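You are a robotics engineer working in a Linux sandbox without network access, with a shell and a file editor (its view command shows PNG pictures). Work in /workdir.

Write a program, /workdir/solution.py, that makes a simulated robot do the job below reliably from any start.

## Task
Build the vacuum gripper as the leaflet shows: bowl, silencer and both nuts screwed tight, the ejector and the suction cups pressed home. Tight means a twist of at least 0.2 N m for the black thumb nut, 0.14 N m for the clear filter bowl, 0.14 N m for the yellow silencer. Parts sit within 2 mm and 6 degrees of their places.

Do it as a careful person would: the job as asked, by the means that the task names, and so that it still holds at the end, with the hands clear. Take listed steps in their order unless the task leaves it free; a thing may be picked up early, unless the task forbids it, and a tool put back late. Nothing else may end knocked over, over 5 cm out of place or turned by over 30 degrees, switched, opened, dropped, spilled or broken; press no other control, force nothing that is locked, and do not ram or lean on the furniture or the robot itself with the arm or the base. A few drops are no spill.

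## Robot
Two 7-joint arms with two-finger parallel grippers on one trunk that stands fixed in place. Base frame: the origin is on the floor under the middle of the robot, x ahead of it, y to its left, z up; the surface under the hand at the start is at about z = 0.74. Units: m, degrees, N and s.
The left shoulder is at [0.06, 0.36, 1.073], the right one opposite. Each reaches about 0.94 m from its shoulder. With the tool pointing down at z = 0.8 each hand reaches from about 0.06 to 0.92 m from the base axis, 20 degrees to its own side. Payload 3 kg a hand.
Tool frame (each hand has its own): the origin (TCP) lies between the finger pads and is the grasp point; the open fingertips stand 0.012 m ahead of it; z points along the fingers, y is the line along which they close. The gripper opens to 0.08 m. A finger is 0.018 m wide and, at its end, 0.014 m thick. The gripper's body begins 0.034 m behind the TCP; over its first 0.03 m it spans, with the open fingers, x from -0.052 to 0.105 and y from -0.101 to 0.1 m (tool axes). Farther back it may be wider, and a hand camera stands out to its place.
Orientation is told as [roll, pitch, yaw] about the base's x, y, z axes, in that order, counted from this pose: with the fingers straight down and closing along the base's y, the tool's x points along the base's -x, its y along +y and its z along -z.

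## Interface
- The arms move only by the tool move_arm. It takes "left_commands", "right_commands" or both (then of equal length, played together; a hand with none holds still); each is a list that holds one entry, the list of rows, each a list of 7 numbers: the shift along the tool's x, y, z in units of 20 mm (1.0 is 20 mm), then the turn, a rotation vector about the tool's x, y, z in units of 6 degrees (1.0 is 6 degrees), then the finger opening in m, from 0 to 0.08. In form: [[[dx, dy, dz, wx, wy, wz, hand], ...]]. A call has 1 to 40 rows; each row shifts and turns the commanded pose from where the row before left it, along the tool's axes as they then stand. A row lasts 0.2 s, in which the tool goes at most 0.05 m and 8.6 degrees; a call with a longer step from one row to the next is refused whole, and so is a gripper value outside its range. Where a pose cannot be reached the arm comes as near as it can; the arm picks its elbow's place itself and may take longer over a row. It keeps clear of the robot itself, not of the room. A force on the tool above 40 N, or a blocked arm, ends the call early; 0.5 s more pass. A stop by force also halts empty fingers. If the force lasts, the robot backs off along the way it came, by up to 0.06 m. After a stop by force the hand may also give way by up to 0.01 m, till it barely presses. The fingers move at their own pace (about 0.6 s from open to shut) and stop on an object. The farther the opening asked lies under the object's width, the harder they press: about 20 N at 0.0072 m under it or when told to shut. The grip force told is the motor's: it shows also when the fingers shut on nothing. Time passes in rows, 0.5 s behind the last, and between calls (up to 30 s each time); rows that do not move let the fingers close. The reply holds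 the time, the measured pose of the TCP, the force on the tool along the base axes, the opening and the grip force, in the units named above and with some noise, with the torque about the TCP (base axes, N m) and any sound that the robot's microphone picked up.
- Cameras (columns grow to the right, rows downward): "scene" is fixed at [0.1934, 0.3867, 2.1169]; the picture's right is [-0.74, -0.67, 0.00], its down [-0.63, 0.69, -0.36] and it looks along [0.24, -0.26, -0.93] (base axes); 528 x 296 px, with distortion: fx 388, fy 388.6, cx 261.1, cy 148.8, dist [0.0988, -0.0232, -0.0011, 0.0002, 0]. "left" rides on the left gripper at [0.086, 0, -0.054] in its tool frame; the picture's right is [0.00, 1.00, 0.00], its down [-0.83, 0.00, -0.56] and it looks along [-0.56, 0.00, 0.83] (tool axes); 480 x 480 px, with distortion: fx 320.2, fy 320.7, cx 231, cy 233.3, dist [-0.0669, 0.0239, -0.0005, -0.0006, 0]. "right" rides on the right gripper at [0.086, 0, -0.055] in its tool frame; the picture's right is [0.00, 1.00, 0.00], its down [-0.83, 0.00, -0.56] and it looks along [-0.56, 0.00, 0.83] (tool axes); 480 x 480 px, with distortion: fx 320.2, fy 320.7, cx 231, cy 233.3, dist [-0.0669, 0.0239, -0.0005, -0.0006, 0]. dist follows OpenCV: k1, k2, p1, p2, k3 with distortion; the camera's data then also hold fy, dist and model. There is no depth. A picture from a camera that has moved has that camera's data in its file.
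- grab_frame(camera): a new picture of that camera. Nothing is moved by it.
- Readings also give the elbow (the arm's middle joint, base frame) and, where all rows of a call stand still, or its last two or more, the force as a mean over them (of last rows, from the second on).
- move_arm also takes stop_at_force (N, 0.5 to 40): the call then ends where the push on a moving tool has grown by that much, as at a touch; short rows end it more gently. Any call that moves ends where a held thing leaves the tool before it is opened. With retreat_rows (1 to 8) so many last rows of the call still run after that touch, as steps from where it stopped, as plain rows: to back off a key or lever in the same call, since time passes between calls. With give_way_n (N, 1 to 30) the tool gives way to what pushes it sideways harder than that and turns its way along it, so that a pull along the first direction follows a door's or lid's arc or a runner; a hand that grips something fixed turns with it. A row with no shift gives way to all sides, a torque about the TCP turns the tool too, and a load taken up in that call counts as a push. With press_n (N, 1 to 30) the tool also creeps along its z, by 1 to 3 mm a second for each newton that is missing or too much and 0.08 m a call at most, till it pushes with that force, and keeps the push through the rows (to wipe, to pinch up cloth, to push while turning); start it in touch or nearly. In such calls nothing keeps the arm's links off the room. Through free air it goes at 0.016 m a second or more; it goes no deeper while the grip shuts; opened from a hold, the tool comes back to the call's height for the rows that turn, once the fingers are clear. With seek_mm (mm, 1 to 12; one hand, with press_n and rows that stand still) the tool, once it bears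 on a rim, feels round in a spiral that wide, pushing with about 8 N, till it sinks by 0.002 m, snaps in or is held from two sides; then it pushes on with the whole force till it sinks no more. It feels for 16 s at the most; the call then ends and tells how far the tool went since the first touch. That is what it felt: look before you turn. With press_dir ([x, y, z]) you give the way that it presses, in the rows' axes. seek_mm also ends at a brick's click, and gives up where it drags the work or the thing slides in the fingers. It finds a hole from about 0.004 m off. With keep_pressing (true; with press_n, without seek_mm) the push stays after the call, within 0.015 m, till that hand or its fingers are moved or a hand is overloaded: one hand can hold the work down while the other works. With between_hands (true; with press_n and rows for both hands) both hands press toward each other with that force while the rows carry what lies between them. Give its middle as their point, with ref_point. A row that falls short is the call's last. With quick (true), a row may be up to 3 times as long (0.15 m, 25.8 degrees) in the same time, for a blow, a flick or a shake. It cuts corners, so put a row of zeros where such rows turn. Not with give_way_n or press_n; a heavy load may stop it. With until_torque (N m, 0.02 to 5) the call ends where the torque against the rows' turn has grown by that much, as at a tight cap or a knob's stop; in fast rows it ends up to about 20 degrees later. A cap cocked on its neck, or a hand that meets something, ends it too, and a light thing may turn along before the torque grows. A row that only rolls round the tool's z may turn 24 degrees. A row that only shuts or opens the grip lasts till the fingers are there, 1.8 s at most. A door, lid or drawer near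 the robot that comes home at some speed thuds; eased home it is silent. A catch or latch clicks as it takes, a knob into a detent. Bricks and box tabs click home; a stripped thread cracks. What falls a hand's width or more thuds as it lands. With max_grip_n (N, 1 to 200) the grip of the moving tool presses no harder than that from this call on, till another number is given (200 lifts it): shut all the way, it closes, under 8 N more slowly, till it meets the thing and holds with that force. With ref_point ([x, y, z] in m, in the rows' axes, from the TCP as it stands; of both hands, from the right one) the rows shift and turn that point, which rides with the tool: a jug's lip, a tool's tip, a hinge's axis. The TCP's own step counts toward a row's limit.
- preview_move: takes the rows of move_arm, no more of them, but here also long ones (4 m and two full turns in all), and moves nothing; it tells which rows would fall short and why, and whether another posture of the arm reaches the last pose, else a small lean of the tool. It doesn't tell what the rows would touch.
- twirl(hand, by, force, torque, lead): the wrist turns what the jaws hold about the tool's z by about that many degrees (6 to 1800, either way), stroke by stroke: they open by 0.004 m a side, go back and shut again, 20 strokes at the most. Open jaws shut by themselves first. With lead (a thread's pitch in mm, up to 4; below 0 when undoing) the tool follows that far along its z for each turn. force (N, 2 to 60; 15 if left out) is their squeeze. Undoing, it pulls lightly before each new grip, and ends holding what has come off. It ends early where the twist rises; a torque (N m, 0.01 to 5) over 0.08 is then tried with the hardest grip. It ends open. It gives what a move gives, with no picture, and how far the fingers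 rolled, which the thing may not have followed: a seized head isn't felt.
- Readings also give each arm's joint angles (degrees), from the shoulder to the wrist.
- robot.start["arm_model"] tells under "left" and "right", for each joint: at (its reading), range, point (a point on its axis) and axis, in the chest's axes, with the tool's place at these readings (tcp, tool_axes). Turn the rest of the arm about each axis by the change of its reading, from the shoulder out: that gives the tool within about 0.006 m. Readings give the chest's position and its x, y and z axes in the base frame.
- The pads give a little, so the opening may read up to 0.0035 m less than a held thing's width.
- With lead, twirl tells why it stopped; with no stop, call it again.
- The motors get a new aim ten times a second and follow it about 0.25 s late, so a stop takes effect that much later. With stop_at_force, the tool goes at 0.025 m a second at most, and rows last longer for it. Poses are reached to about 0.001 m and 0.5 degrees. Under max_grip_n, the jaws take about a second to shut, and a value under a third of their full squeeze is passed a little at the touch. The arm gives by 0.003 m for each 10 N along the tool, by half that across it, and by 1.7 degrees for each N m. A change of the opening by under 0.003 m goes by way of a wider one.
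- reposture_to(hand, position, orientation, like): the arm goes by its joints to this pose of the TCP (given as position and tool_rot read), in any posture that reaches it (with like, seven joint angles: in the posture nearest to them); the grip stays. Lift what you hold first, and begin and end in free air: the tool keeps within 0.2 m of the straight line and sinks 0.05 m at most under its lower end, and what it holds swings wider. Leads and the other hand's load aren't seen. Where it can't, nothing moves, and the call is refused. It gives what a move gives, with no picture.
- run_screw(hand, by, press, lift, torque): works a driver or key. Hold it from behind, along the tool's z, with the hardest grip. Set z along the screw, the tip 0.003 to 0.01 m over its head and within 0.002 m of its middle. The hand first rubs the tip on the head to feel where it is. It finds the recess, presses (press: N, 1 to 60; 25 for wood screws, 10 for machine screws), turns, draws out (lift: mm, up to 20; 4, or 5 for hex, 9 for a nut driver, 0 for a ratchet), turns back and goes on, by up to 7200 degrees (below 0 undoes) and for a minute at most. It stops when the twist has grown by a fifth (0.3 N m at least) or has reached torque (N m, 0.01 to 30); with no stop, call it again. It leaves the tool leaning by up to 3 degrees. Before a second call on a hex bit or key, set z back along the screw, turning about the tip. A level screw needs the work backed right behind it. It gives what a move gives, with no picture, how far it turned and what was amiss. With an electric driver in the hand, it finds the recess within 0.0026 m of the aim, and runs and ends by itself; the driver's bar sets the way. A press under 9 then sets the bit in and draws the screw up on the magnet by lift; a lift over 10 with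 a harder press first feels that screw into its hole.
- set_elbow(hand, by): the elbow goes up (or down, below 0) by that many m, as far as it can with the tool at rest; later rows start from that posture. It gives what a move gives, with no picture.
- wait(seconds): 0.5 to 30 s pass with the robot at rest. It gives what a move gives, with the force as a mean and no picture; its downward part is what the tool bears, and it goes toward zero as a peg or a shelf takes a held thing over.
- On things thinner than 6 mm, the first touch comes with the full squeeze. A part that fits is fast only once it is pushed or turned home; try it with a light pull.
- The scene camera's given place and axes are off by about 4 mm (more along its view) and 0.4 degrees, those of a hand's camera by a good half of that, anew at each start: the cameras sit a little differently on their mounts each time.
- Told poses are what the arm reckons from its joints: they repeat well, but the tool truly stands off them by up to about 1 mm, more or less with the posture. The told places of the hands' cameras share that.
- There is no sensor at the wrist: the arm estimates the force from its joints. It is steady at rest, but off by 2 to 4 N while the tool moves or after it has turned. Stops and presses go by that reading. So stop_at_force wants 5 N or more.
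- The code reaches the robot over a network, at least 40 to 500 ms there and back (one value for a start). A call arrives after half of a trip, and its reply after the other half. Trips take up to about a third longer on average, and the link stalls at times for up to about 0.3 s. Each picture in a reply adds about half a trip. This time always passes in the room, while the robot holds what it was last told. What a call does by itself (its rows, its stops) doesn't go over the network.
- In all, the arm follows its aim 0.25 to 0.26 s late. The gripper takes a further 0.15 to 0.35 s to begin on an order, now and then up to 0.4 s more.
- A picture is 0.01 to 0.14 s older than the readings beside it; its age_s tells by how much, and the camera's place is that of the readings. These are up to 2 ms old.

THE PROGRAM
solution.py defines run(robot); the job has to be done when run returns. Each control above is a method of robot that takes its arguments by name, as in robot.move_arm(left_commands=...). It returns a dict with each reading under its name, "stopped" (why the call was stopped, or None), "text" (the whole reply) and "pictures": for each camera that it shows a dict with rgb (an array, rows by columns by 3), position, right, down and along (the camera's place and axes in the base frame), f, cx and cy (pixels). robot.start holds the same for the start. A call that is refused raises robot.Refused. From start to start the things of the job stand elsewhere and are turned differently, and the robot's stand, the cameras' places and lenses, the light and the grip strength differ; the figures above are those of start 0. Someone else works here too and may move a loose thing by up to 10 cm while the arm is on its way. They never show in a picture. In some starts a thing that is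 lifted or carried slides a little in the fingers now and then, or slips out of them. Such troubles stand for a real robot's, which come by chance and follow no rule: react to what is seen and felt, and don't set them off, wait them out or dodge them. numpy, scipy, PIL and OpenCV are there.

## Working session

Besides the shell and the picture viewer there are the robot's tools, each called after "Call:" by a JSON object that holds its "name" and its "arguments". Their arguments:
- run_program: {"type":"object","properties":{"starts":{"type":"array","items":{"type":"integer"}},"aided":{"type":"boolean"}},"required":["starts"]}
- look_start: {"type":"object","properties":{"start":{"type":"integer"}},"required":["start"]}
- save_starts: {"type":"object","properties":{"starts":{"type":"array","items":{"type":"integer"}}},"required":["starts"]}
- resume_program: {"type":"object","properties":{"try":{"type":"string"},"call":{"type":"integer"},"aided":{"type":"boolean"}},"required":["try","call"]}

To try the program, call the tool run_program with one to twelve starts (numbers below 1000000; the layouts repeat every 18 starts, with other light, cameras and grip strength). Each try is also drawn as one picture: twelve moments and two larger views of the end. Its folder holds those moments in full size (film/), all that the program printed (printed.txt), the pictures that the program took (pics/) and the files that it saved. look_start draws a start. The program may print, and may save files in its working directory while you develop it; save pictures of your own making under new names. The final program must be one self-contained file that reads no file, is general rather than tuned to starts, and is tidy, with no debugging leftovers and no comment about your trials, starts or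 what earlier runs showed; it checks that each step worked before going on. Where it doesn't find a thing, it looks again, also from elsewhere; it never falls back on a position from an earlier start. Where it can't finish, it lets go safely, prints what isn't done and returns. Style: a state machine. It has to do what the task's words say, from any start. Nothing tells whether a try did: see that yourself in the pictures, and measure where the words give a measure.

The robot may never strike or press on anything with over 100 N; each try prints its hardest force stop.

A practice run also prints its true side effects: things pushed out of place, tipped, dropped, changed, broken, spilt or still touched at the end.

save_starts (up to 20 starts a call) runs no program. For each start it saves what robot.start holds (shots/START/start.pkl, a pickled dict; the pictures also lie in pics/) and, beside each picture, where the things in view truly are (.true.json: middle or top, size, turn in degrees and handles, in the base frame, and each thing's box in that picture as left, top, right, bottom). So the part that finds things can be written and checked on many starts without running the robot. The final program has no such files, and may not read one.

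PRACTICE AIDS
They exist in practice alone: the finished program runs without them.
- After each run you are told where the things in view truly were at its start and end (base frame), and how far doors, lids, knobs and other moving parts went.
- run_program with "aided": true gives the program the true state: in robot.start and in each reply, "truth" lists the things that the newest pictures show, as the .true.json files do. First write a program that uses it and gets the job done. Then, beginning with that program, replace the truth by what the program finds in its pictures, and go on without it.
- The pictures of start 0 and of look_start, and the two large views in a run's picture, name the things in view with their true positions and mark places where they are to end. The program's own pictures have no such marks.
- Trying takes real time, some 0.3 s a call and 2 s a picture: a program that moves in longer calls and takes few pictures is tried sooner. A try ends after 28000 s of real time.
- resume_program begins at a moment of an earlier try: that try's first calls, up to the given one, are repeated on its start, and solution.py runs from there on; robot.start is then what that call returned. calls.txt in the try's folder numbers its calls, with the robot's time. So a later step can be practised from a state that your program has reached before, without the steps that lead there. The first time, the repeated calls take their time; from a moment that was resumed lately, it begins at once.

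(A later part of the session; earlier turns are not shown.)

```bash
cd /workdir && cat src/a_geom.py src/b1_things.py
```

```text
"""Builds the vacuum gripper of the leaflet with two arms.

Lengths are in mm and angles in degrees. Places are in the base frame, but with z = 0 on the table.
"""
from collections import Counter
from contextlib import suppress
from dataclasses import dataclass, replace
from functools import cache, cached_property, partial
from itertools import product

import cv2
import numpy as np
from scipy import ndimage
from scipy.spatial import ConvexHull
from scipy.spatial.transform import Rotation

TABLE_HEIGHT = 740.0
UP = np.array([0.0, 0.0, 1.0])


# ---------------------------------------------------------------- geometry

def vec(*values):
    return np.array(values, float)


def from_base(position):
    return 1000 * np.asarray(position, float) - TABLE_HEIGHT * UP


def to_base(place):
    return [float(value) for value in (place + TABLE_HEIGHT * UP) / 1000]


def heading(yaw):
    return vec(np.cos(np.radians(yaw)), np.sin(np.radians(yaw)), 0)


def bearing(direction):
    return np.degrees(np.arctan2(direction[1], direction[0]))


def wrap(angle, middle=0.0, period=360.0):
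    return (angle - middle + period / 2) % period - period / 2 + middle


def apart(a, b):
    """Distance seen from above."""
    return np.linalg.norm(np.subtract(a[..., :2], b[..., :2]), axis=-1)


def box_distance(points, low, high):
    return np.linalg.norm(np.maximum(0, np.maximum(np.subtract(low, points), points - high)), axis=-1)


@dataclass(frozen=True, eq=False)
class Pose:
    """A frame whose z is up until it is rolled about x, tilted about y and turned about the vertical.

    A hand's frame sits at the TCP: x away from the camera, y along the jaws, z toward the wrist.
    A thing's frame sits in the middle of its foot, with x along its length.
    """
    at: np.ndarray
    yaw: float = 0.0
    tilt: float = 0.0
    roll: float = 0.0

    @cached_property
    def axes(self):
        return Rotation.from_euler("xyz", (self.roll, self.tilt, self.yaw), degrees=True).as_matrix()

    def place(self, local):
        return self.at + np.asarray(local, float) @ self.axes.T

    def local(self, points):
        return (points - self.at) @ self.axes

    def shifted(self, by):
        return replace(self, at=self.at + by)

    def at_height(self, z):
        return replace(self, at=vec(*self.at[:2], z))

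    def turned(self, by):
        return replace(self, yaw=self.yaw + by)

    def toward(self, other, share):
        return Pose(self.at + share * (other.at - self.at), self.yaw + share * (other.yaw - self.yaw),
                    self.tilt + share * (other.tilt - self.tilt))

    def carrying(self, hold):
        """Pose of a thing that sits at `hold` in this hand."""
        return Pose(self.place(hold.at), self.yaw, self.tilt + hold.tilt)

    def hand_for(self, hold):
        """Pose of the hand that has this thing at `hold`."""
        hand = Pose(self.at, self.yaw, self.tilt - hold.tilt)
        return hand.shifted(-hand.axes @ hold.at)

# ---------------------------------------------------------------- things

class Solid:
    """A convex piece of a thing or a flat mark on it. Without a colour, its outline is not looked for."""

    def __init__(self, colour, corners):
        self.colour, self.corners = colour, np.array(corners, float)
        self.flat = np.ptp(self.corners, axis=0).min() == 0
        if not self.flat:
            self.planes = np.unique(ConvexHull(self.corners).equations.round(6), axis=0)

    def hides(self, eye, points):
        """Whether the lines of sight to these points pass through the piece."""
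        outside = self.planes[:, :3] @ eye + self.planes[:, 3] + 0.15
        slope = (points - eye) @ self.planes[:, :3].T + 1e-9
        crossing = -outside / slope
        return np.where(slope < 0, crossing, 0).max(axis=1) < np.where(slope > 0, crossing, 1).min(axis=1)

    @cached_property
    def surface(self):
        """Points all over it, a few mm apart."""
        points = [self.corners]
        for triangle in () if self.flat else self.corners[ConvexHull(self.corners).simplices]:
            count = int(np.ptp(triangle, axis=0).max() / 7) + 1
            i, j = np.triu_indices(count + 1)
            points.append(np.c_[i, j - i, count - j] @ triangle / count)
        points = np.vstack(points)
        return points[np.unique(points // 4, axis=0, return_index=True)[1]]


def drum(colour, *profile, x=0.0, y=0.0, sides=24):
    """A round piece, from pairs of radius and height."""
    rim = np.array([heading(360 * i / sides) for i in range(sides)])
    return Solid(colour, np.vstack([radius * rim + (x, y, z) for radius, z in profile]))


def brick(colour, xs, ys, zs):
    return Solid(colour, list(product(xs, ys, zs)))


class Kind:
    """The shape of a thing, standing the way up that the leaflet shows."""

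    def __init__(self, name, solids, width=0.0, grip=0.0, period=0, lies=(), marked=0):
        self.name, self.solids, self.colour = name, solids, solids[0].colour
        self.width = width      # between the jaws
        self.grip = grip        # height at which the pads' middle takes it
        self.period = period    # turn after which it looks the same; 0 if it is round
        self.lies = lies        # tilts at which it comes to rest when it topples
        self.marked = marked    # 1 if its upper half has dark marks, -1 if its lower half has
        self.corners = np.vstack([solid.corners for solid in solids])
        self.height = self.corners[:, 2].max()
        self.top = solids[0].corners[:, 2].max()
        self.span = np.ptp(self.corners, axis=0).max()

    def stances(self, length):
        """Yaws and tilts in which it may be found, given the direction in which it looks longest."""
        turns = range(0, 360, 180 if self.height > 3 * self.width else 45)
        return ([(length + turn, 0) for turn in range(0, max(1, self.period), 180)]
                + [(length + turn, tilt) for tilt in self.lies for turn in (turns if tilt < 180 else (0,))])

    def resting(self, middle, yaw=0.0, tilt=0.0):
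        """Its pose on the table, with its middle over a given place."""
        yaw = yaw if self.period or tilt % 180 else 0.0
        axes = Pose(middle, yaw, tilt).axes
        foot = middle - axes[:, 2] * self.height / 2
        return Pose(foot, yaw, tilt).at_height(-(self.corners @ axes[2]).min())


class Lump(Kind):
    """A stray part of which little more is known than where the fingers can take it."""

    def __init__(self, kind, width, grip):
        super().__init__(kind.name, [drum(None, (kind.span / 2, 0), (kind.span / 2, kind.height))], width, grip, 180)


PORT, STUD, FITTING = 24.0, 76.0, 58.0      # from the middle of the body or bar
BLOCK = 30.0                                # height of the body's top face
BOTH = (-1, 1)

BODY = Kind("body", [
    brick("pale", (-60, 60), (-48, 48), (5.8,)),
    brick("pale", (-92, 92), (-20, 20), (30,)),
    drum("red", (17.4, 30), x=PORT),
    drum("pale", (13.6, 30), x=PORT),
    *(drum("black", (3.1, 5.8), x=48 * s, y=38 * t) for s in BOTH for t in BOTH),
    brick(None, (-60, 60), (-48, 48), (0, 5.8)),
    brick(None, (-92, 92), (-20, 20), (6, 30)),
    *(brick(None, (s * x, s * (x + 6)), (-20.5, 20.5), (29, 35)) for s in BOTH for x in (60, 86.5)),
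    *(drum(None, (10, 30), (10, 38), x=s * PORT) for s in BOTH),
    *(drum(None, (3, 30), (3, 53), x=s * STUD, sides=6) for s in BOTH)], width=40, grip=18, period=360)
FILTER = Kind("filter element", [drum("pale", (5.2, 0), (5.9, 1), (5.9, 47), (5.2, 48))],
              width=12, grip=40, lies=(90,))
BOWL = Kind("filter bowl", [drum("pale", (13.5, 0), (12.9, 34), (11.3, 36))], width=26, grip=28, lies=(90,))
EJECTOR = Kind("ejector", [drum("red", (5, 0), (5.8, 1), (5.8, 47), (5, 48))],
               width=12, grip=40, lies=(90,), marked=-1)
SILENCER = Kind("silencer", [drum("yellow", (13.4, 0), (12.9, 44), (11.2, 46))],
                width=26, grip=36, lies=(90,), marked=1)
BAR = Kind("cross bar", [
    brick("red", (-70, 70), (-10, 10), (0, 9.7)),
    *(drum(None, (8, 10), (8, 17), x=s * FITTING, sides=12) for s in BOTH),
    *(drum(None, (4, 17), (4, 27), x=s * FITTING, sides=12) for s in BOTH)], width=20, grip=11, period=180)
NUT = Kind("thumb nut", [
    drum("black", (12.3, 7.5), (12.3, 16)),
    drum("black", (6, 0), (6, 7.5))], width=24.5, grip=11)
CUP = Kind("suction cup", [
    drum("blue", (8, 17), (15.1, 23), (15.1, 23.7)),
    drum("blue", (8, 10), (13.3, 13.4), (8, 17)),
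    drum("blue", (7.9, 0), (7.9, 10))], width=28, grip=13, lies=(69, 180))
STAND = Kind("stand", [brick("black", (-48, 48), (-25, 25), (0, 18))], period=180)
WALL = Kind("wall", [brick(None, (200, 1000), (-1, 0), (0, 400))])
LEAFLET = Kind("leaflet", [Solid("pale", [(x, 210 * s, z) for x, z in ((0, 0), (135, 265), (195, 0)) for s in BOTH])])


@dataclass(eq=False)
class Thing:
    kind: Kind
    pose: Pose

    @property
    def middle(self):
        return self.pose.place(UP * self.kind.height / 2)

    @property
    def surface(self):
        return self.pose.place(np.vstack([solid.surface for solid in self.kind.solids]))

    def hides(self, eye, points):
        eye, points = self.pose.local(eye), self.pose.local(points)
        return np.any([solid.hides(eye, points) for solid in self.kind.solids if not solid.flat], axis=0)

    def settled(self):
        """The same thing, exactly on the table."""
        return Thing(self.kind, self.kind.resting(self.middle, self.pose.yaw, self.pose.tilt))

    def offset(self, other):
        """How far its foot or its top is from that of another thing of its kind."""
        ends = np.outer((0, self.kind.height), UP)
        return np.linalg.norm(self.pose.place(ends) - other.pose.place(ends), axis=1).max()

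    def leeway(self, shift, turn):
        """The freedom that it has on the table, in x, y, z, yaw and tilt."""
        return shift, shift, 0.8, turn if self.kind.period else 15 if self.pose.tilt % 180 else 0, 0


@dataclass(frozen=True)
class Step:
    """A step of the leaflet: a part, its place on the body and the heights of its foot on the way in."""
    kind: Kind
    x: float
    y: float
    entry: float        # it first meets the work
    rest: float         # it has slid on as far as it goes without force
    seat: float         # it is home
    pitch: float = 0.0  # of its thread, if it has one
    swing: float = 0.0  # how far either way the fingers can turn it between its neighbours

    def on(self, work):
        """The part as it sits on the work when it is home."""
        return Thing(self.kind, Pose(work.place((self.x, self.y, self.seat)), work.yaw + 90))


STEPS = (Step(FILTER, -PORT, 0, 38, 12, 12),
         Step(BOWL, -PORT, 0, 60, 35, 30, pitch=1.6, swing=47),
         Step(EJECTOR, PORT, 0, 38, 17, 12),
         Step(SILENCER, PORT, 0, 60, 35, 30, pitch=1.6, swing=47),
         *(Step(BAR, s * STUD, 0, 53, 30, 30) for s in BOTH),
         *(Step(NUT, s * STUD, 0, 53, 46, 40, pitch=1.0, swing=59) for s in BOTH),
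         *(Step(CUP, s * STUD, t * FITTING, 57, 48, 47) for s in BOTH for t in BOTH))


def assembly(steps):
    """The body with the parts of these steps on it. Pale parts hardly stand out against it."""
    parts = [step.on(Pose(vec(0, 0, 0))) for step in steps]
    added = [Solid(None if solid.colour == "pale" else solid.colour, part.pose.place(solid.corners))
             for part in parts for solid in part.kind.solids]
    return Kind(BODY.name, BODY.solids + added, BODY.width, BODY.grip, BODY.period)
```

```bash
cd /workdir && cat src/e_job.py
```

```text
# ---------------------------------------------------------------- the job

# Where the hands look from: x, z and tilt, then y for the left hand and for the right one.
STATIONS = ((432, 278, 12, 420, -300), (432, 278, 12, 170, -50), (575, 282, 10, 80, -150),
            (701, 288, 5, 200, -50), (701, 288, 5, 480, -300), (575, 282, 10, 320, -340))
PATIENCE = 12       # setbacks allowed on one step
TOLERANCE = 2.0     # a part is home if it is no higher than this


class Job:
    """The state machine. Each state is a method that acts, checks and returns the next state."""

    def __init__(self, robot):
        self.arms = Arm(robot, "left"), Arm(robot, "right")
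        self.bench = Bench(self.arms)
        self.todo = list(STEPS)
        self.mounted = []           # steps whose parts are on the work, home or not
        self.placed = self.calibrated = False
        self.setbacks = self.surveys = 0
        self.arm = self.arms[0]     # the one that works on the part
        self.load = None            # the thing in its fingers, as it stood on the table
        self.taken_at = None        # the hand's pose when it took that thing
        self.tight = False
        self.hold = None            # that thing's pose in the hand
        self.site = None            # where the part goes
        self.foot = None            # the part's height on the work, as last felt

    @property
    def step(self):
        return self.todo[0]

    def run(self):
        state = self.survey
        while state:
            try:
                state = state()
            except Setback as setback:
                print(f"Setback in {state.__name__}: {setback}")
                self.setbacks += 1
                state = self.recover if self.setbacks <= PATIENCE else self.finish

    # ---- moves that several states use

    def other(self, arm):
        return self.arms[arm is self.arms[0]]

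    def travel(self, arm, goal, settle=0):
        arm.move(*self.bench.way(arm.aim, goal), settle=settle)

    def park(self, arm):
        if apart(arm.aim.at, arm.rest.at) > 10:
            arm.move(*self.bench.way(arm.aim, arm.rest, height=190)[:2])
            arm.go_to_rest()

    def look_from(self, arm, pose):
        self.travel(arm, pose, settle=3)
        return arm.look()

    def pick(self, things):
        """Grips one of these things, after a close look has shown it where it was thought to be."""
        for _ in range(4):
            grasp = self.bench.grasp(things, whim=10 * self.setbacks)
            arm, thing = grasp.arm, grasp.thing
            self.arm, arm.opening = arm, thing.kind.width + 16
            self.park(self.other(arm))
            view = self.look_from(arm, grasp.hand.at_height(105 if thing in self.bench.stray else 85))
            if thing in self.bench.stray or self.bench.spot(thing, view) < 7:
                break
        else:
            raise Setback(f"the {thing.kind.name} does not keep still")
        hand, pose = grasp.hand, thing.settled().pose
        if thing not in self.bench.stray:
            arm.move(hand.at_height(thing.kind.height + TIP + 12), step=15)
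        self.grip(hand, thing.kind)
        self.load, self.taken_at = thing, hand
        tilt = pose.tilt if grasp.turn == 0 and pose.tilt < 180 else -pose.tilt
        self.hold = Pose(arm.pose.local(pose.at) * (1, 0, 1), 0, tilt - hand.tilt)

    def grip(self, hand, kind):
        """Brings the open fingers down around a thing and shuts them on it."""
        arm = self.arm
        if arm.lower(hand.at[2] + 5, step=4) or arm.lower(hand.at[2], step=2) and arm.at[2] > hand.at[2] + 1:
            raise Setback(f"the fingers met something on their way to the {kind.name}")
        arm.shut()
        self.check_grip(kind)

    def set_down(self, hand):
        """Lowers the load till it stands on the table, and lets go of it."""
        arm, load, self.load = self.arm, self.load, None
        if not arm.lower(hand.at[2] + 6, step=4):
            arm.lower(hand.at[2] - 1)
        arm.open(load.kind.width + 16)
        arm.move(arm.aim.shifted(40 * UP), step=12)

    def count_as_mounted(self, part):
        self.bench.loose.remove(part)
        self.mounted.append(self.step)
        self.load = None

    def holds(self, kind):
        return self.arm.width > 6 if isinstance(kind, Lump) else -4.5 < self.arm.width - kind.width < 2.5

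    def check_grip(self, kind):
        if not self.holds(kind):
            raise Setback(f"the {kind.name} is not in the fingers")

    def hand_for(self, foot):
        """The hand's pose with the held part over its site, its foot at this height."""
        return self.arm.unwound(self.site.at_height(foot).hand_for(self.hold))

    def slide_on(self):
        """Lowers the held part till it bears; tells how far it went."""
        before = self.foot
        self.arm.lower(self.hand_for(self.step.rest - 4).at[2])
        self.foot = self.arm.at[2] - self.hand_for(0).at[2]
        return before - self.foot

    def wiggle(self, radius):
        """Circles the part on the rim that it bears on, with a light push."""
        arm, rows = self.arm, []
        middle = arm.aim.carrying(self.hold).shifted(-1.5 * UP)
        for angle in range(0, 406, 45):
            part = middle.shifted(radius * heading(angle)).turned(radius * heading(2 * angle)[1])
            rows += arm.line(part.hand_for(self.hold))
        arm.play(rows + arm.line(middle.hand_for(self.hold)))

    def turning_hand(self, swing):
        """The hand's pose on a threaded part, turned by a share of its swing."""
        step = self.step
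        hand = hand_at(self.site.at + UP * (self.foot + step.kind.grip + 1.5), self.site.yaw)
        return self.arm.unwound(hand).turned(swing * step.swing)

    # ---- states

    def survey(self):
        """Looks over the whole table with both hands, each time from other places."""
        shift = 30 * min(self.surveys, 1) * (heading(120 * self.surveys) + (-1, 1, 0))
        self.surveys += 1
        views = []
        for arm in self.arms:
            self.park(self.other(arm))
            arm.opening = 80.0
            own = [self.look_from(arm, Pose(vec(x, ys[arm.sign < 0], z) + shift, 0, tilt))
                   for x, z, tilt, *ys in STATIONS]
            if not self.calibrated:
                arm.mount = calibrate(own, arm.mount)
            views += own
        self.bench.take_stock(views, self.mounted)
        needed = [step for step in self.todo if step.kind is self.step.kind and step not in self.mounted]
        self.bench.find_stray(views, self.step.kind, len(needed))
        return self.choose

    def choose(self):
        if not self.todo:
            return self.finish
        if not self.placed:
            return self.place_body
        if not self.calibrated:
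            return self.calibrate_cameras
        return self.check if self.step in self.mounted else self.fetch

    def place_body(self):
        """Sets the body down between the arms, once there is room for it."""
        body = self.bench.work
        self.pick(self.bench.choose_place() or [body])
        if self.load is not body:
            return self.set_aside
        arm, place = self.arm, self.bench.place
        goal = Pose(place.at, wrap(place.yaw, arm.aim.yaw, 180)).hand_for(self.hold)
        if not arm.reaches(goal):
            goal = Pose(place.at, goal.yaw + 180).hand_for(self.hold)
        arm.move(*self.bench.way(arm.aim, goal.shifted(8 * UP), height=goal.at[2] + 62), step=20)
        arm.move(goal, step=3)
        self.check_grip(body.kind)
        arm.open(body.kind.width + 16)
        body.pose = Pose(place.at, body.pose.yaw + goal.yaw - self.taken_at.yaw)
        self.load, self.placed = None, True
        return self.choose

    def calibrate_cameras(self):
        """Each hand looks at the body from three sides, which shows how its camera sits."""
        body = self.bench.work
        for arm in (self.arm, self.other(self.arm)):
            self.park(self.other(arm))
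            arm.opening, views = 56.0, []
            for turn in (-70, 0, 70):
                yaw = arm.outward(body.pose.at) - arm.sign * (45 + turn)
                views.append(self.look_from(arm, Pose(body.pose.at + 150 * UP, yaw)))
            self.bench.spot(body, views[1])
            arm.mount = calibrate(views, arm.mount, body)
        self.calibrated = True
        return self.choose

    def fetch(self):
        parts = self.bench.stray or self.bench.parts(self.step.kind)
        if not parts:
            raise Setback(f"no {self.step.kind.name} is in sight")
        self.park(self.arm)
        self.pick(parts)
        return self.pull_clear if self.bench.stray else self.set_aside if self.load.pose.tilt else self.aim

    def pull_clear(self):
        """Draws a stray part out from under a bar."""
        arm, work = self.arm, self.bench.work
        above = work.surface[work.surface[:, 2] > max(BLOCK + 6, arm.at[2])]
        if self.step.kind in (NUT, CUP) and apart(above, self.load.middle).min(initial=99) < 18:
            away = heading(wrap(arm.aim.yaw, bearing(self.load.middle - work.middle), 180))
            arm.play_until(arm.line(arm.aim.shifted(40 * away + UP), step=4), stop_at_force=8)
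        self.hold = replace(self.hold, at=-PAD * UP)
        return self.set_aside

    def set_aside(self):
        """Sets a part down on a free spot, as near upright as the grip on it allows."""
        arm, part, tilt = self.arm, self.load, self.taken_at.tilt
        if tilt == BACK_LEAN and self.hold.tilt < 0:
            tilt = min(-self.hold.tilt, 66 if part.kind.grip > 30 else 48)
        hand, pose = self.bench.free_spot(arm, part, self.hold, tilt, whim=10 * self.setbacks)
        self.travel(arm, hand.shifted(40 * UP))
        self.check_grip(part.kind)
        self.set_down(hand)
        part.pose = pose
        if part.kind.name == BAR.name:      # a finger tips it over if it stands on its edge
            arm.move(hand.shifted(12 * UP), hand.shifted(12 * UP + (-1) ** self.surveys * 45 * hand.axes[:, 1]), step=6)
        self.setbacks += 0.5
        return self.finish if self.setbacks > PATIENCE else self.survey if self.bench.stray else self.choose

    def aim(self):
        """Carries the part over its site and looks where exactly that is."""
        arm, step = self.arm, self.step
        site = step.on(self.bench.work.pose).pose
        turns = range(0, 360, step.kind.period or 15)
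        yaw = self.bench.yaw_at(arm, site, self.hold, step.kind.width + 9, turns)
        view = self.look_from(arm, Pose(site.at, yaw).at_height(92).hand_for(self.hold))
        self.check_grip(step.kind)
        seen = self.bench.site(step, view, [Thing(step.kind, arm.pose.carrying(self.hold))])
        self.site = seen.turned(yaw - site.yaw)
        self.foot = step.entry + 6
        arm.move(self.hand_for(step.entry + 14), step=12)
        if arm.lower(self.hand_for(self.foot).at[2], step=3):
            raise Setback(f"the {step.kind.name} touched too early")
        return self.insert

    def insert(self):
        """Lowers the part into or onto its site, and wiggles it where it catches."""
        step, radius = self.step, 1.0
        self.slide_on()
        while self.foot > step.rest + 1.2 and radius < 3.5:
            self.wiggle(radius)
            radius = 1.0 if self.slide_on() > 3 else radius + 1
        self.check_grip(step.kind)
        if self.foot > (step.entry + step.rest) / 2 + 1:
            raise Setback(f"the {step.kind.name} does not go on")
        self.foot = min(self.foot, step.rest)
        return self.press if step.seat < step.rest and not step.pitch else self.release

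    def press(self):
        """Pushes the part on in small steps till it has snapped in. The arm yields outward as it pushes."""
        arm, start, snapped = self.arm, self.arm.aim, False
        outward, home = heading(arm.outward(start.at)), self.hand_for(self.step.seat).at[2]
        for z in np.arange(start.at[2] - 2, home - 16, -2):
            arm.move(start.at_height(z).shifted(-0.35 * max(0.0, arm.at[2] - z - 1) * outward))
            if snapped or arm.push > 20 or arm.at[2] < home - 6:
                break
            snapped = arm.heard("snap", "click")
        arm.move(start.at_height(arm.at[2]))
        return self.release

    def release(self):
        arm = self.arm
        arm.move(arm.aim.at_height(arm.at[2]))
        arm.open(self.step.kind.width + 9)
        if self.load:
            self.count_as_mounted(self.load)
        arm.move(arm.aim.at_height(105), step=12)
        return self.steady if self.step.pitch else self.check

    def steady(self):
        """One hand holds the body by its far end, and the other gets ready to turn the part."""
        step, work = self.step, self.bench.work
        self.arm = arm = self.arms[int(work.pose.place((step.x, 0, 0))[1] < work.pose.at[1])]
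        holder, far_end = self.other(arm), vec(-np.sign(step.x) * STUD, 0, 0)
        self.park(arm)
        holder.opening = 40.0

        def facing(either):
            return wrap(work.pose.yaw, -90 * either.sign, 180)

        def holding(tilt):
            hand = Pose(work.pose.place(far_end), facing(holder), tilt).at_height(50 if step.kind is NUT else 45)
            return hand.shifted((8 if step.kind is NUT else 5) * hand.axes[:, 2])

        self.bench.spot(work, self.look_from(holder, holding(0).at_height(110)))
        points = self.bench.obstacles(work)
        hand = cheapest([(abs(tilt + 30), holding(tilt)) for tilt in (-30, -26, -22)],
                        lambda hand: crowding(2 + room_for_hand(hand, 40, points)))
        holder.move(hand.at_height(90))
        if holder.lower(hand.at[2], step=4) and holder.at[2] > hand.at[2] + 2:
            raise Setback("the holding hand met something on its way to the stud")
        holder.shut()
        if holder.width < 3:
            raise Setback("the holding hand missed the stud")
        arm.opening = step.kind.width + 9
        view = self.look_from(arm, Pose(step.on(work.pose).pose.at, facing(arm)).at_height(110))
        self.site = replace(self.bench.site(step, view, [Thing(fingers(holder.width), holder.pose)]), yaw=facing(arm))
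        arm.move(self.turning_hand(0).shifted(25 * UP), step=12)
        self.grip(self.turning_hand(0), step.kind)
        return self.run_down

    def run_down(self):
        """Spins the part down its thread with quick, light strokes, to just short of its seat."""
        arm, step, rows = self.arm, self.step, []
        lead = step.pitch * 2 * step.swing / 360
        count = int((min(self.foot, step.rest) - step.seat) / lead) - 1
        for stroke in range(count):
            rows += arm.jaws(step.kind.width + 7) + arm.spin(self.turning_hand(1))
            rows += arm.jaws(step.kind.width - 5.5)
            rows += arm.spin(self.turning_hand(-1).shifted(-UP * (1.5 if stroke < 3 else 0.3)))
            self.foot -= lead
            if stroke % 3 == 2 or stroke == count - 1:
                with suppress(Stopped):
                    arm.play(rows, max_grip_n=200)
                    self.check_grip(step.kind)
                rows = []
        return self.tighten

    def tighten(self):
        """Turns on till the twist has risen in two strokes running, then till the fingers slip on the part."""
        arm, step = self.arm, self.step
        risen = 0
        for stroke in range(16):
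            arm.open(step.kind.width + 7)
            arm.play(arm.spin(self.turning_hand(1)))
            arm.shut()
            self.check_grip(step.kind)
            self.foot = max(step.seat, self.foot - step.pitch * 2 * step.swing / 360)
            rows = arm.line(arm.aim.turned(-2 * step.swing), swing=16)
            if risen < 2:
                risen = risen + 1 if arm.play_until(rows, until_torque=0.25) else 0
            else:
                risen = 2 if arm.play_until(rows) else risen + 1
            if risen == 4:
                break
        arm.open(step.kind.width + 9)
        arm.move(self.turning_hand(0))
        arm.move(arm.aim.at_height(110), step=12)
        self.other(arm).open(40)
        self.tight = risen == 4
        return self.check

    def check(self):
        """Feels with the fingertips whether the part is there and home."""
        arm, step, kind = self.arm, self.step, self.step.kind
        self.park(self.other(arm))
        site = step.on(self.bench.work.pose).pose
        self.hold = Pose(-UP * (kind.top + TIP))
        yaw = self.bench.yaw_at(arm, site, self.hold, kind.width / 2, range(0, 360, kind.period or 15))
        arm.opening = kind.width + 9
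        view = self.look_from(arm, Pose(site.at, yaw).at_height(115))
        seen = self.bench.site(step, view)
        self.site = seen.turned(yaw - site.yaw)
        arm.open(kind.width / 2)
        arm.move(self.hand_for(step.entry + 4), step=12)
        touched = arm.lower(self.hand_for(step.seat - 8).at[2], step=2)
        self.foot = arm.at[2] - TIP - kind.top
        arm.move(arm.aim.shifted(8 * UP))
        felt = Thing(kind, seen.at_height(self.foot))
        askew = kind is BAR and likeness(fit(felt, [view], (1, 1, 0.5, 1.5, 0), reach=5), view) < 0.3
        if askew or not touched or self.foot < step.seat - 3:
            self.mounted.remove(step)
            raise Setback(f"the {kind.name} is not on the work")
        if self.foot > step.seat + TOLERANCE or (step.pitch and not self.tight):
            self.setbacks += 1
            print(f"The {kind.name} is not home yet")
            if self.setbacks > PATIENCE:
                return self.finish
            return self.steady if step.pitch and self.foot < step.rest + 1.2 else self.take_again
        self.bench.work.kind = assembly(self.mounted)
        self.todo.pop(0)
        self.setbacks, self.tight = 0, False
        return self.choose

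    def take_again(self):
        """Grips a part that stands too high on the work."""
        arm, kind = self.arm, self.step.kind
        self.hold = Pose(vec(-35 * (kind is BAR), 0, -kind.grip - PAD))
        self.foot = max(self.foot, self.step.seat)
        arm.open(kind.width + 12)
        arm.move(self.hand_for(self.foot).at_height(arm.aim.at[2] + 20), step=12)
        self.grip(self.hand_for(self.foot), kind)
        return self.insert

    def let_go(self):
        """Puts back what the working hand has taken, opens both hands and lifts them clear."""
        for arm in (self.arm, self.other(self.arm)):
            if arm is self.arm and self.load:
                if self.holds(self.load.kind):
                    self.travel(arm, self.taken_at.shifted(25 * UP))
                    self.set_down(self.taken_at)
                self.load = None
            arm.open(max(arm.opening, arm.width + 10))
            arm.move(arm.aim.at_height(max(TRAVEL, arm.aim.at[2])), step=12)

    def recover(self):
        """Frees the hands. A part that has left the fingers by the work may have fallen into its place."""
        load, work = self.load, self.bench.work
        lost = load in self.bench.loose and not self.holds(load.kind) and apart(self.arm.at, work.middle) < 130
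        self.let_go()
        if not lost:
            return self.survey
        self.count_as_mounted(load)
        return self.check

    def finish(self):
        for action in (self.let_go, *(partial(self.park, arm) for arm in self.arms)):
            with suppress(Setback):
                action()
        left = ", ".join(step.kind.name for step in self.todo)
        print(f"Not done: {left}." if left else "The vacuum gripper is built.")


def run(robot):
    Job(robot).run()
```

```bash
cd /workdir && cat src/c_arm.py src/d_bench.py
```

```text
# ---------------------------------------------------------------- arms

TOOL_AXES = np.diag([-1.0, 1.0, -1.0])      # the robot's tool axes in a hand's frame
TIP = 12.0                                  # the fingertips stand this far under the TCP
PAD = 4.0                                   # the middle of the pads does
WRIST = 207.0                               # the wrist joint stands this far over it
HAND_BOXES = (((-19, -102, 33), (19, 102, 147)),    # palm
              ((27, -17, 43), (52, 17, 82)),        # box on its back
              ((-106, -17, 46), (-28, 17, 98)),     # camera
              ((-44, -44, 92), (44, 44, 295)))      # wrist
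ARM_SPAN = 700.0                            # shoulder to wrist, with the elbow still a little bent
SQUEEZE = 30                                # N


class Setback(Exception):
    """Something did not go as planned."""


class Stopped(Setback):
    """A move ended early, at a force or because a thing left the fingers."""


def room_for_hand(hand, opening, points):
    """How near these points come to a hand."""
    half, boxes = opening / 2, list(HAND_BOXES)
    for inner, outer, low, high in ((0, 15, -TIP, 6), (4, 21, 6, 16), (10, 27, 16, 33)):
        boxes.append(((-10, half + inner, low), (10, half + outer, high)))
        boxes.append(((-10, -half - outer, low), (10, -half - inner, high)))
    points = hand.local(points[apart(points, hand.at) < 320])
    to_table = min(hand.place(list(product(*zip(*box))))[:, 2].min() for box in HAND_BOXES)
    return min(box_distance(points, *box).min(initial=to_table) for box in boxes)


class Arm:
    """One arm: keeps its commanded pose and turns paths into rows."""

    def __init__(self, robot, side):
        self.robot, self.side = robot, side
        self.sign = 1 if side == "left" else -1
        self.reply = start = robot.start
        shoulder = np.array(start["arm_model"][side]["point"][1]) @ np.array(start["chest axes"])
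        self.shoulder = from_base(start["chest position"] + shoulder)
        self.rest = Pose(vec(370, self.shoulder[1] + 40 * (1 + self.sign), 330))
        self.mount = vec(*self.pose.local(from_base(start["pictures"][side]["position"])), 0, 0, 0)
        self.opening = min(80.0, self.width)
        self.aim = self.pose

    def reading(self, name):
        return np.array(self.reply[f"{self.side}_{name}"], float)

    @property
    def at(self):
        return from_base(self.reading("position"))

    @property
    def pose(self):
        roll, tilt, yaw = self.reading("tool_rot")
        return self.unwound(Pose(self.at, yaw, tilt, roll))

    @property
    def width(self):
        return 1000 * float(self.reading("gripper_width"))

    @property
    def push(self):
        return self.reading("ft_force")[2]

    def heard(self, *sounds):
        return any(sound in str(self.reply.get("heard", "")) for sound in sounds)

    def look(self):
        picture = self.robot.grab_frame(camera=self.side)["pictures"][self.side]
        return View(picture, self.pose, self.width, self.mount)

    def outward(self, at):
        """Yaw of the line from the shoulder to a place."""
        return bearing(at - self.shoulder)

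    def wrist_turn(self, pose):
        """How far the last joint stands from the middle of its range."""
        return wrap(pose.yaw - self.outward(pose.at) + 45 * self.sign)

    def unwound(self, pose):
        """The same pose, its yaw counted the way round that the wrist can go."""
        return replace(pose, yaw=wrap(pose.yaw, self.outward(pose.at) - 45 * self.sign))

    def stretch(self, pose):
        """Distance from the shoulder to the wrist joint."""
        x, y, z = pose.local(self.shoulder)
        return np.hypot(np.hypot(x, y) - 88, z - WRIST)

    def reaches(self, pose, spare=0.0):
        return 225 + spare <= self.stretch(pose) <= ARM_SPAN - spare and abs(self.wrist_turn(pose)) <= 145

    def strain(self, pose):
        """A cost for awkward poses. With the wrist turned far, the arm swings its elbow out."""
        turn = abs(self.wrist_turn(pose))
        return 0.1 * turn + max(0.0, turn - 100) + 0.03 * self.stretch(pose)

    def row(self, pose):
        """The row that takes the commanded pose to `pose`, in the robot's steps of 0.1 mm and 0.1 degrees."""
        pose = Pose(pose.at.round(1), *np.round((pose.yaw, pose.tilt, pose.roll), 1))
        before, after = self.aim.axes @ TOOL_AXES, pose.axes @ TOOL_AXES
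        shift = (pose.at - self.aim.at) @ before / 20
        spin = Rotation.from_matrix(before.T @ after).as_rotvec(degrees=True) / 6
        self.aim = pose
        return [round(float(value), 6) for value in (*shift, *spin, self.opening / 1000)]

    def line(self, goal, step=36.0, swing=8.0):
        """Rows along a straight line, none longer than `step` mm and `swing` degrees."""
        start = self.aim
        turn = np.hypot(goal.yaw - start.yaw, goal.tilt - start.tilt)
        count = int(np.ceil(max(np.linalg.norm(goal.at - start.at) / step, turn / swing)))
        return [self.row(start.toward(goal, (i + 1) / count)) for i in range(count)]

    def spin(self, goal):
        """Rows that turn the hand quickly, which it may do only about its own axis."""
        upright = [self.row(Pose(self.aim.at, self.aim.yaw))] if self.aim.tilt or self.aim.roll else []
        return upright + self.line(goal, swing=23.8)

    def still(self, count=1):
        return [self.row(self.aim) for _ in range(count)]

    def jaws(self, opening):
        self.opening = opening
        return self.still()

    def play(self, rows, **options):
        for first in range(0, len(rows), 40):
            commands = {f"{self.side}_commands": [rows[first:first + 40]]}
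            try:
                self.reply = self.robot.move_arm(**commands, **options)
            except self.robot.Refused as refusal:
                self.aim = self.pose
                raise Setback(refusal) from refusal
            short = [str(why) for name, why in self.reply.items() if "out of reach" in name]
            if self.reply["stopped"] or short:
                self.aim = self.pose
                raise Stopped(self.reply["stopped"] or short[0])

    def play_until(self, rows, **options):
        """Plays rows that are to end early at a force or a torque; tells whether they did."""
        try:
            self.play(rows, **options)
        except Stopped as stop:
            if "force" not in str(stop) and "torque" not in str(stop):
                raise
            return True
        return False

    def move(self, *goals, step=36.0, settle=0):
        rows = [row for goal in goals for row in self.line(self.unwound(goal), step)]
        self.play(rows + self.still(settle))

    def lower(self, z, step=1.5):
        """Goes straight down to a height or to a touch; tells whether it touched."""
        goal = self.aim.at_height(z)
        touched = self.play_until(self.line(goal, step), stop_at_force=8)
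        if touched and "asked" in self.reply["stopped"]:
            self.aim = goal.at_height(self.at[2])
        return touched

    def open(self, opening, squeeze=200):
        """Sets the fingers. If a jolt ends that early, they get some more time."""
        try:
            self.play(self.jaws(min(opening, 80.0)), max_grip_n=squeeze)
        except Stopped:
            self.play(self.still(4))

    def shut(self):
        self.open(0, SQUEEZE)

    def go_to_rest(self):
        """Goes there by the joints, which also sets the elbow upright again."""
        turn = -self.sign * self.outward(self.rest.at)
        try:
            self.reply = self.robot.reposture_to(hand=self.side, position=to_base(self.rest.at), orientation=[0, 0, 0],
                                                 like=[turn, -45, 0, 155, 0, 70, turn])
        except self.robot.Refused:
            return self.move(self.rest)
        self.aim = self.pose

# ---------------------------------------------------------------- planning

TRAVEL = 140.0      # height of the TCP at which a hand and its load clear everything on the table
GAP = 10.0          # least room between the work and another thing
BACK_LEAN = -24     # tilt of a hand that takes a toppled part to stand it up


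def cheapest(options, penalty):
    """The option with the least cost and penalty together, from pairs of cost and option."""
    least, choice = np.inf, None
    for cost, option in sorted(options, key=lambda pair: pair[0]):
        if cost >= least:
            break
        cost += penalty(option)
        if cost < least:
            least, choice = cost, option
    if choice is None:
        raise Setback("there is no room or no reach for the next move")
    return choice


def crowding(room, enough=12.0):
    return np.inf if room < 2 else 2 * max(0.0, enough - room) ** 2


def hand_at(point, yaw, tilt=0.0):
    """The hand's pose with the middle of its pads on a point."""
    hand = Pose(point, yaw, tilt)
    return hand.shifted(PAD * hand.axes[:, 2])


def off_the_table(hand):
    """The hand, raised if need be so that its fingertips are just clear."""
    return hand.shifted(UP * max(0.0, 2 - hand.place([(-10, 0, -TIP), (10, 0, -TIP)])[:, 2].min()))


@dataclass(frozen=True)
class Grasp:
    """A way to grip a thing on the table: the hand's turn from the thing's yaw, its tilt and its shift ahead."""
    arm: Arm
    thing: Thing
    turn: float
    tilt: float
    along: float = 0.0

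    @property
    def hand(self):
        kind, pose = self.thing.kind, self.thing.settled().pose
        point = pose.place(UP * (kind.height - 3 if kind is CUP and pose.tilt else kind.grip))
        hand = hand_at(point + self.along * heading(pose.yaw + self.turn), pose.yaw + self.turn, self.tilt)
        return self.arm.unwound(off_the_table(hand))


class Bench:
    """What is known to stand on the table, and the moves that there is room for."""

    def __init__(self, arms):
        self.arms = arms
        self.table = None
        self.work = None        # the body, with what has been put on it
        self.place = None       # where it is to stand
        self.loose = []         # everything else
        self.stray = []         # the lumps of a part that cannot be taken in the usual way
        self.chance = np.random.default_rng(0)

    @property
    def things(self):
        return [self.work, *self.loose]

    def parts(self, kind):
        return [thing for thing in self.loose if thing.kind is kind]

    def obstacles(self, *but):
        things = (*self.things, self.table.leaflet, self.table.wall)
        return np.vstack([thing.surface for thing in things if thing not in but])

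    def allows(self, arm, hand):
        """Whether an arm gets to a pose while the other one rests."""
        return arm.reaches(hand) and all(other is arm or apart(hand.at, other.rest.at) > 200 for other in self.arms)

    def take_stock(self, views, mounted):
        """Finds the work and the parts that are not yet on it."""
        table, kind = Table(views), assembly(mounted)
        self.table = self.table or table
        about = table.footprint(table.outside_body, range(0, 180, 4))
        poses = [about.turned(turn + slant) for turn in (0, 180) for slant in (-8, 0, 8)]
        fits = [fit(Thing(kind, pose), views, (8, 8, 0, 8, 0), reach=16) for pose in poses]
        fits += [Thing(kind, self.work.pose)] if self.work else []
        fits = [fit(work, views, (4, 4, 0, 3, 0), reach=8) for work in fits]
        work = max(fits, key=lambda work: sum(likeness(work, view) + ring_shows(work, view) for view in views))
        if max(likeness(work, view) for view in views) < 0.5:
            raise Setback("the body is not in sight")
        self.work = work
        self.loose = []
        for kind, count in Counter([STAND, *(step.kind for step in STEPS if step not in mounted)]).items():
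            found = find(views, kind, [*self.things, self.table.leaflet])
            self.loose += [it for it in found if table.outside_body(*work.pose.local(it.middle)[:2]) >= 0][:count]

    def find_stray(self, views, kind, count):
        """If fewer parts than needed can be gripped, looks for one that lies on the work, by it or oddly."""
        awkward = [thing for thing in self.parts(kind) if not self.can_grasp([thing])]
        self.stray = []
        if kind.colour == "pale" or len(self.parts(kind)) - len(awkward) >= count:
            return
        known = [thing for thing in (*self.things, self.table.leaflet) if thing not in awkward]
        for cloud in sorted(clouds(views, kind.colour, known), key=len):
            fits = len(cloud) > 30 and apart(cloud, cloud.mean(axis=0)).max() < kind.span / 2 + 16
            if fits and self.table.margin(cloud.mean(axis=0))[0] > 0 and self.can_grasp(list(lumps(cloud, kind))):
                self.stray = list(lumps(cloud, kind))
        if self.stray:
            self.loose = [it for it in self.loose if it in known or apart(it.middle, self.stray[0].middle) > 20]

    def spot(self, thing, view, blockers=()):
        """Corrects a thing's pose from a close view; tells how far off it was."""
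        kind, before = thing.kind, thing.settled()
        blockers = [*blockers, *(other for other in self.things if other is not thing)]
        fits = [fit(before, [view], before.leeway(4, 4), blockers, reach=16)]
        for _, seen in sightings(view, kind):
            if (seen.offset(fits[0]) > 3 and apart(seen.middle, before.middle) < 45
                    and all(apart(seen.middle, other.middle) > 10 for other in blockers)):
                fits.append(fit(seen, [view], seen.leeway(4, 4), blockers, reach=8))
        scores = [likeness(seen, view, blockers) for seen in fits]
        if max(scores) < (0.7 if kind is BAR else 0.33):
            raise Setback(f"the {kind.name} is not where it was")
        best = fits[np.argmax([scores[0] + 0.06, *scores[1:]])]
        thing.pose = (right_way_round(best, view) if best.pose.tilt else best).pose
        return thing.offset(before)

    def site(self, step, view, blockers=()):
        """Where a step's part belongs, from a close view. A bar has some play, and its fittings with it."""
        self.spot(self.work, view, blockers)
        site = step.on(self.work.pose).pose
        if step.y:
            bar = Thing(BAR, Pose(self.work.pose.place((step.x, 0, BLOCK)), site.yaw))
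            bar = fit(bar, [view], (0.5, 0.5, 0, 1.5, 0), [self.work, *blockers], reach=6)
            site = Pose(bar.pose.place((step.y, 0, 0)), site.yaw)
        return site.at_height(0)

    def gaps(self, place):
        """How near each round part stands to a place of the work. Nuts and cups must leave room for the bars."""
        return {thing: box_distance(abs(place.local(thing.middle)), (0, 0, 0),
                                    (95, 75, 99) if thing.kind in (NUT, CUP) else (92, 48, 99)) - thing.kind.width / 2
                for thing in self.loose if not thing.kind.period}

    def choose_place(self):
        """Finds a place where both arms can work on the body, each from its side; tells which parts stand there."""
        points, fixed = self.obstacles(self.work), self.obstacles(self.work, *self.gaps(self.work.pose))
        with_bars = Thing(assembly(STEPS[:6]), Pose(vec(0, 0, 0))).surface
        bar_hands = [[grasp.hand for _, grasp in self.grasps([bar]) if grasp.tilt == 0] for bar in self.parts(BAR)]
        options = []
        for x, y, yaw in product(range(330, 700, 10), range(-100, 161, 10), range(75, 106, 5)):
            cost = 0.5 * max(0, abs(x - 520) - 70) + 1.0 * max(0, abs(y) - 70) + 2 * abs(yaw - 90)
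            options.append((cost + 0.1 * apart(vec(x, y), self.work.middle), Pose(vec(x, y, 0), yaw)))

        @cache
        def near(x, y):
            return [cloud[apart(cloud, vec(x, y)) < 230] for cloud in (points, fixed)]

        def penalty(place):
            anything, staying = (abs(place.local(cloud)) for cloud in near(*place.at[:2]))
            room = box_distance(staying, (0, 0, 0), (92, 48, 400)).min(initial=99)
            sites = (step.on(place).pose.at for step in STEPS if step.y)
            if (room < GAP or self.table.margin(place.place(BODY.solids[0].corners)).min() < 15
                    or not all(arm.reaches(Pose(at, -45 * arm.sign), 30) for at in sites for arm in self.arms)):
                return np.inf
            gaps = np.array([room, *self.gaps(place).values()])
            tall = place.place(with_bars[with_bars[:, 2] > 40])
            at_bars = min((max((room_for_hand(hand, 36, tall) for hand in hands), default=99) for hands in bar_hands),
                          default=99)
            under_cameras = box_distance(anything, (150, 0, 32), (220, 25, 400)).min(initial=99) < 4
            return (150 * sum(gaps < GAP) + 0.08 * crowding(gaps[gaps >= GAP].min(), enough=32) + crowding(at_bars)
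                    + 20 * under_cameras)

        self.place = cheapest(options, penalty)
        return [thing for thing, gap in self.gaps(self.place).items() if gap < GAP]

    def grasps(self, things):
        """The ways within reach to grip one of these things, each with its cost. Those by the work go first."""
        for arm, thing in product(self.arms, things):
            kind, toppled = thing.kind, thing.pose.tilt
            turns = range(0, 360, 180 if kind.period or toppled % 180 else 15)
            tilts = ((0, BACK_LEAN) if toppled else range(-18, 46, 9) if isinstance(kind, Lump)
                     else range(0, -16 if kind.period else -31, -5))
            for turn, tilt, along in product(turns, tilts, (35, -35) if kind is BAR else (0,)):
                grasp = Grasp(arm, thing, turn, tilt, along)
                hand, rights_it = grasp.hand, tilt == BACK_LEAN and 180 in (turn, toppled)
                cost = 200 - 150 * rights_it if toppled else 10 * (along < 0) + 3 * abs(tilt)
                if self.allows(arm, hand):
                    yield cost + arm.strain(hand) + 0.7 * min(200, apart(thing.middle, self.work.middle)), grasp

    def grasp(self, things, whim):
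        """The best way to grip one of these things; `whim` varies the choice."""
        points = {thing: self.obstacles(thing) for thing in things}
        return cheapest([(cost + whim * self.chance.random(), grasp) for cost, grasp in self.grasps(things)],
                        lambda it: crowding(room_for_hand(it.hand, it.thing.kind.width + 16, points[it.thing])))

    def can_grasp(self, things):
        with suppress(Setback):
            return bool(self.grasp(things, whim=0))
        return False

    def free_spot(self, arm, thing, hold, tilt, whim):
        """Where to set a held part down with the hand at this tilt: the hand's pose and the part at rest."""
        kind, points, slant = thing.kind, self.obstacles(thing), tilt + hold.tilt
        stance = min((0, *kind.lies), key=lambda stance: abs(stance - abs(slant)))
        options = []
        for x, y in product(range(340, 720, 20), range(-260, 400, 20)):
            spot = vec(x, y, 0)
            room = min(apart(points, spot).min(), apart(self.place.at, spot) - 110, self.table.margin(spot)[0] - 40)
            for turn in range(-80, 41, 20) if room > min(kind.span, 110) else ():
                yaw = arm.outward(spot) + arm.sign * turn
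                hand = off_the_table(kind.resting(spot, yaw, slant).hand_for(hold))
                wrist = Pose(hand.place(WRIST * UP), yaw).at_height(0)
                if arm.reaches(hand, 60) and self.allows(arm, wrist):
                    cost = 0.05 * apart(spot, thing.middle) + 0.5 * max(0, 80 - room) + whim * self.chance.random()
                    options.append((cost, (hand, kind.resting(spot, yaw + 180 * (slant < 0), stance))))

        def penalty(option):
            hand, part = option
            again = Grasp(arm, Thing(kind, part), 180, BACK_LEAN).hand if stance % 180 else replace(hand, tilt=-10)
            room = min(room_for_hand(pose, kind.width + 16, points) for pose in (hand, again))
            return crowding(room - 4, enough=6) if arm.reaches(again) else np.inf

        return cheapest(options, penalty)

    def yaw_at(self, arm, site, hold, opening, turns):
        """The best of these turns from the site's yaw, for a hand that has the site at `hold`."""
        points, options = self.obstacles(), []
        points = points[(apart(points, site.at) > 16) & (points[:, 2] > BLOCK + BAR.top + 2)]
        for turn in turns:
            hand = site.turned(turn).hand_for(hold)
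            if arm.reaches(hand):
                facing = heading(hand.yaw) @ (self.work.pose.at - site.at)
                options.append((arm.strain(hand) - 0.2 * facing, hand))
        return cheapest(options, lambda hand: crowding(2 + max(0, room_for_hand(hand, opening, points)))).yaw

    def way(self, start, goal, height=TRAVEL):
        """Poses that lead over the things on the table and stay in front of the leaflet."""
        def drawn_back(pose):
            leaflet = self.table.leaflet.pose
            return pose.shifted(-heading(leaflet.yaw) * max(0.0, leaflet.local(pose.at)[0] + 70))

        up, over = (pose.at_height(max(height, pose.at[2])) for pose in (start, goal))
        if self.table is None:
            return [up, over, goal]
        first, last = (replace(pose, tilt=min(pose.tilt, 12)) for pose in (up, over))
        return [up, first, drawn_back(first), drawn_back(last), last, over, goal]
```

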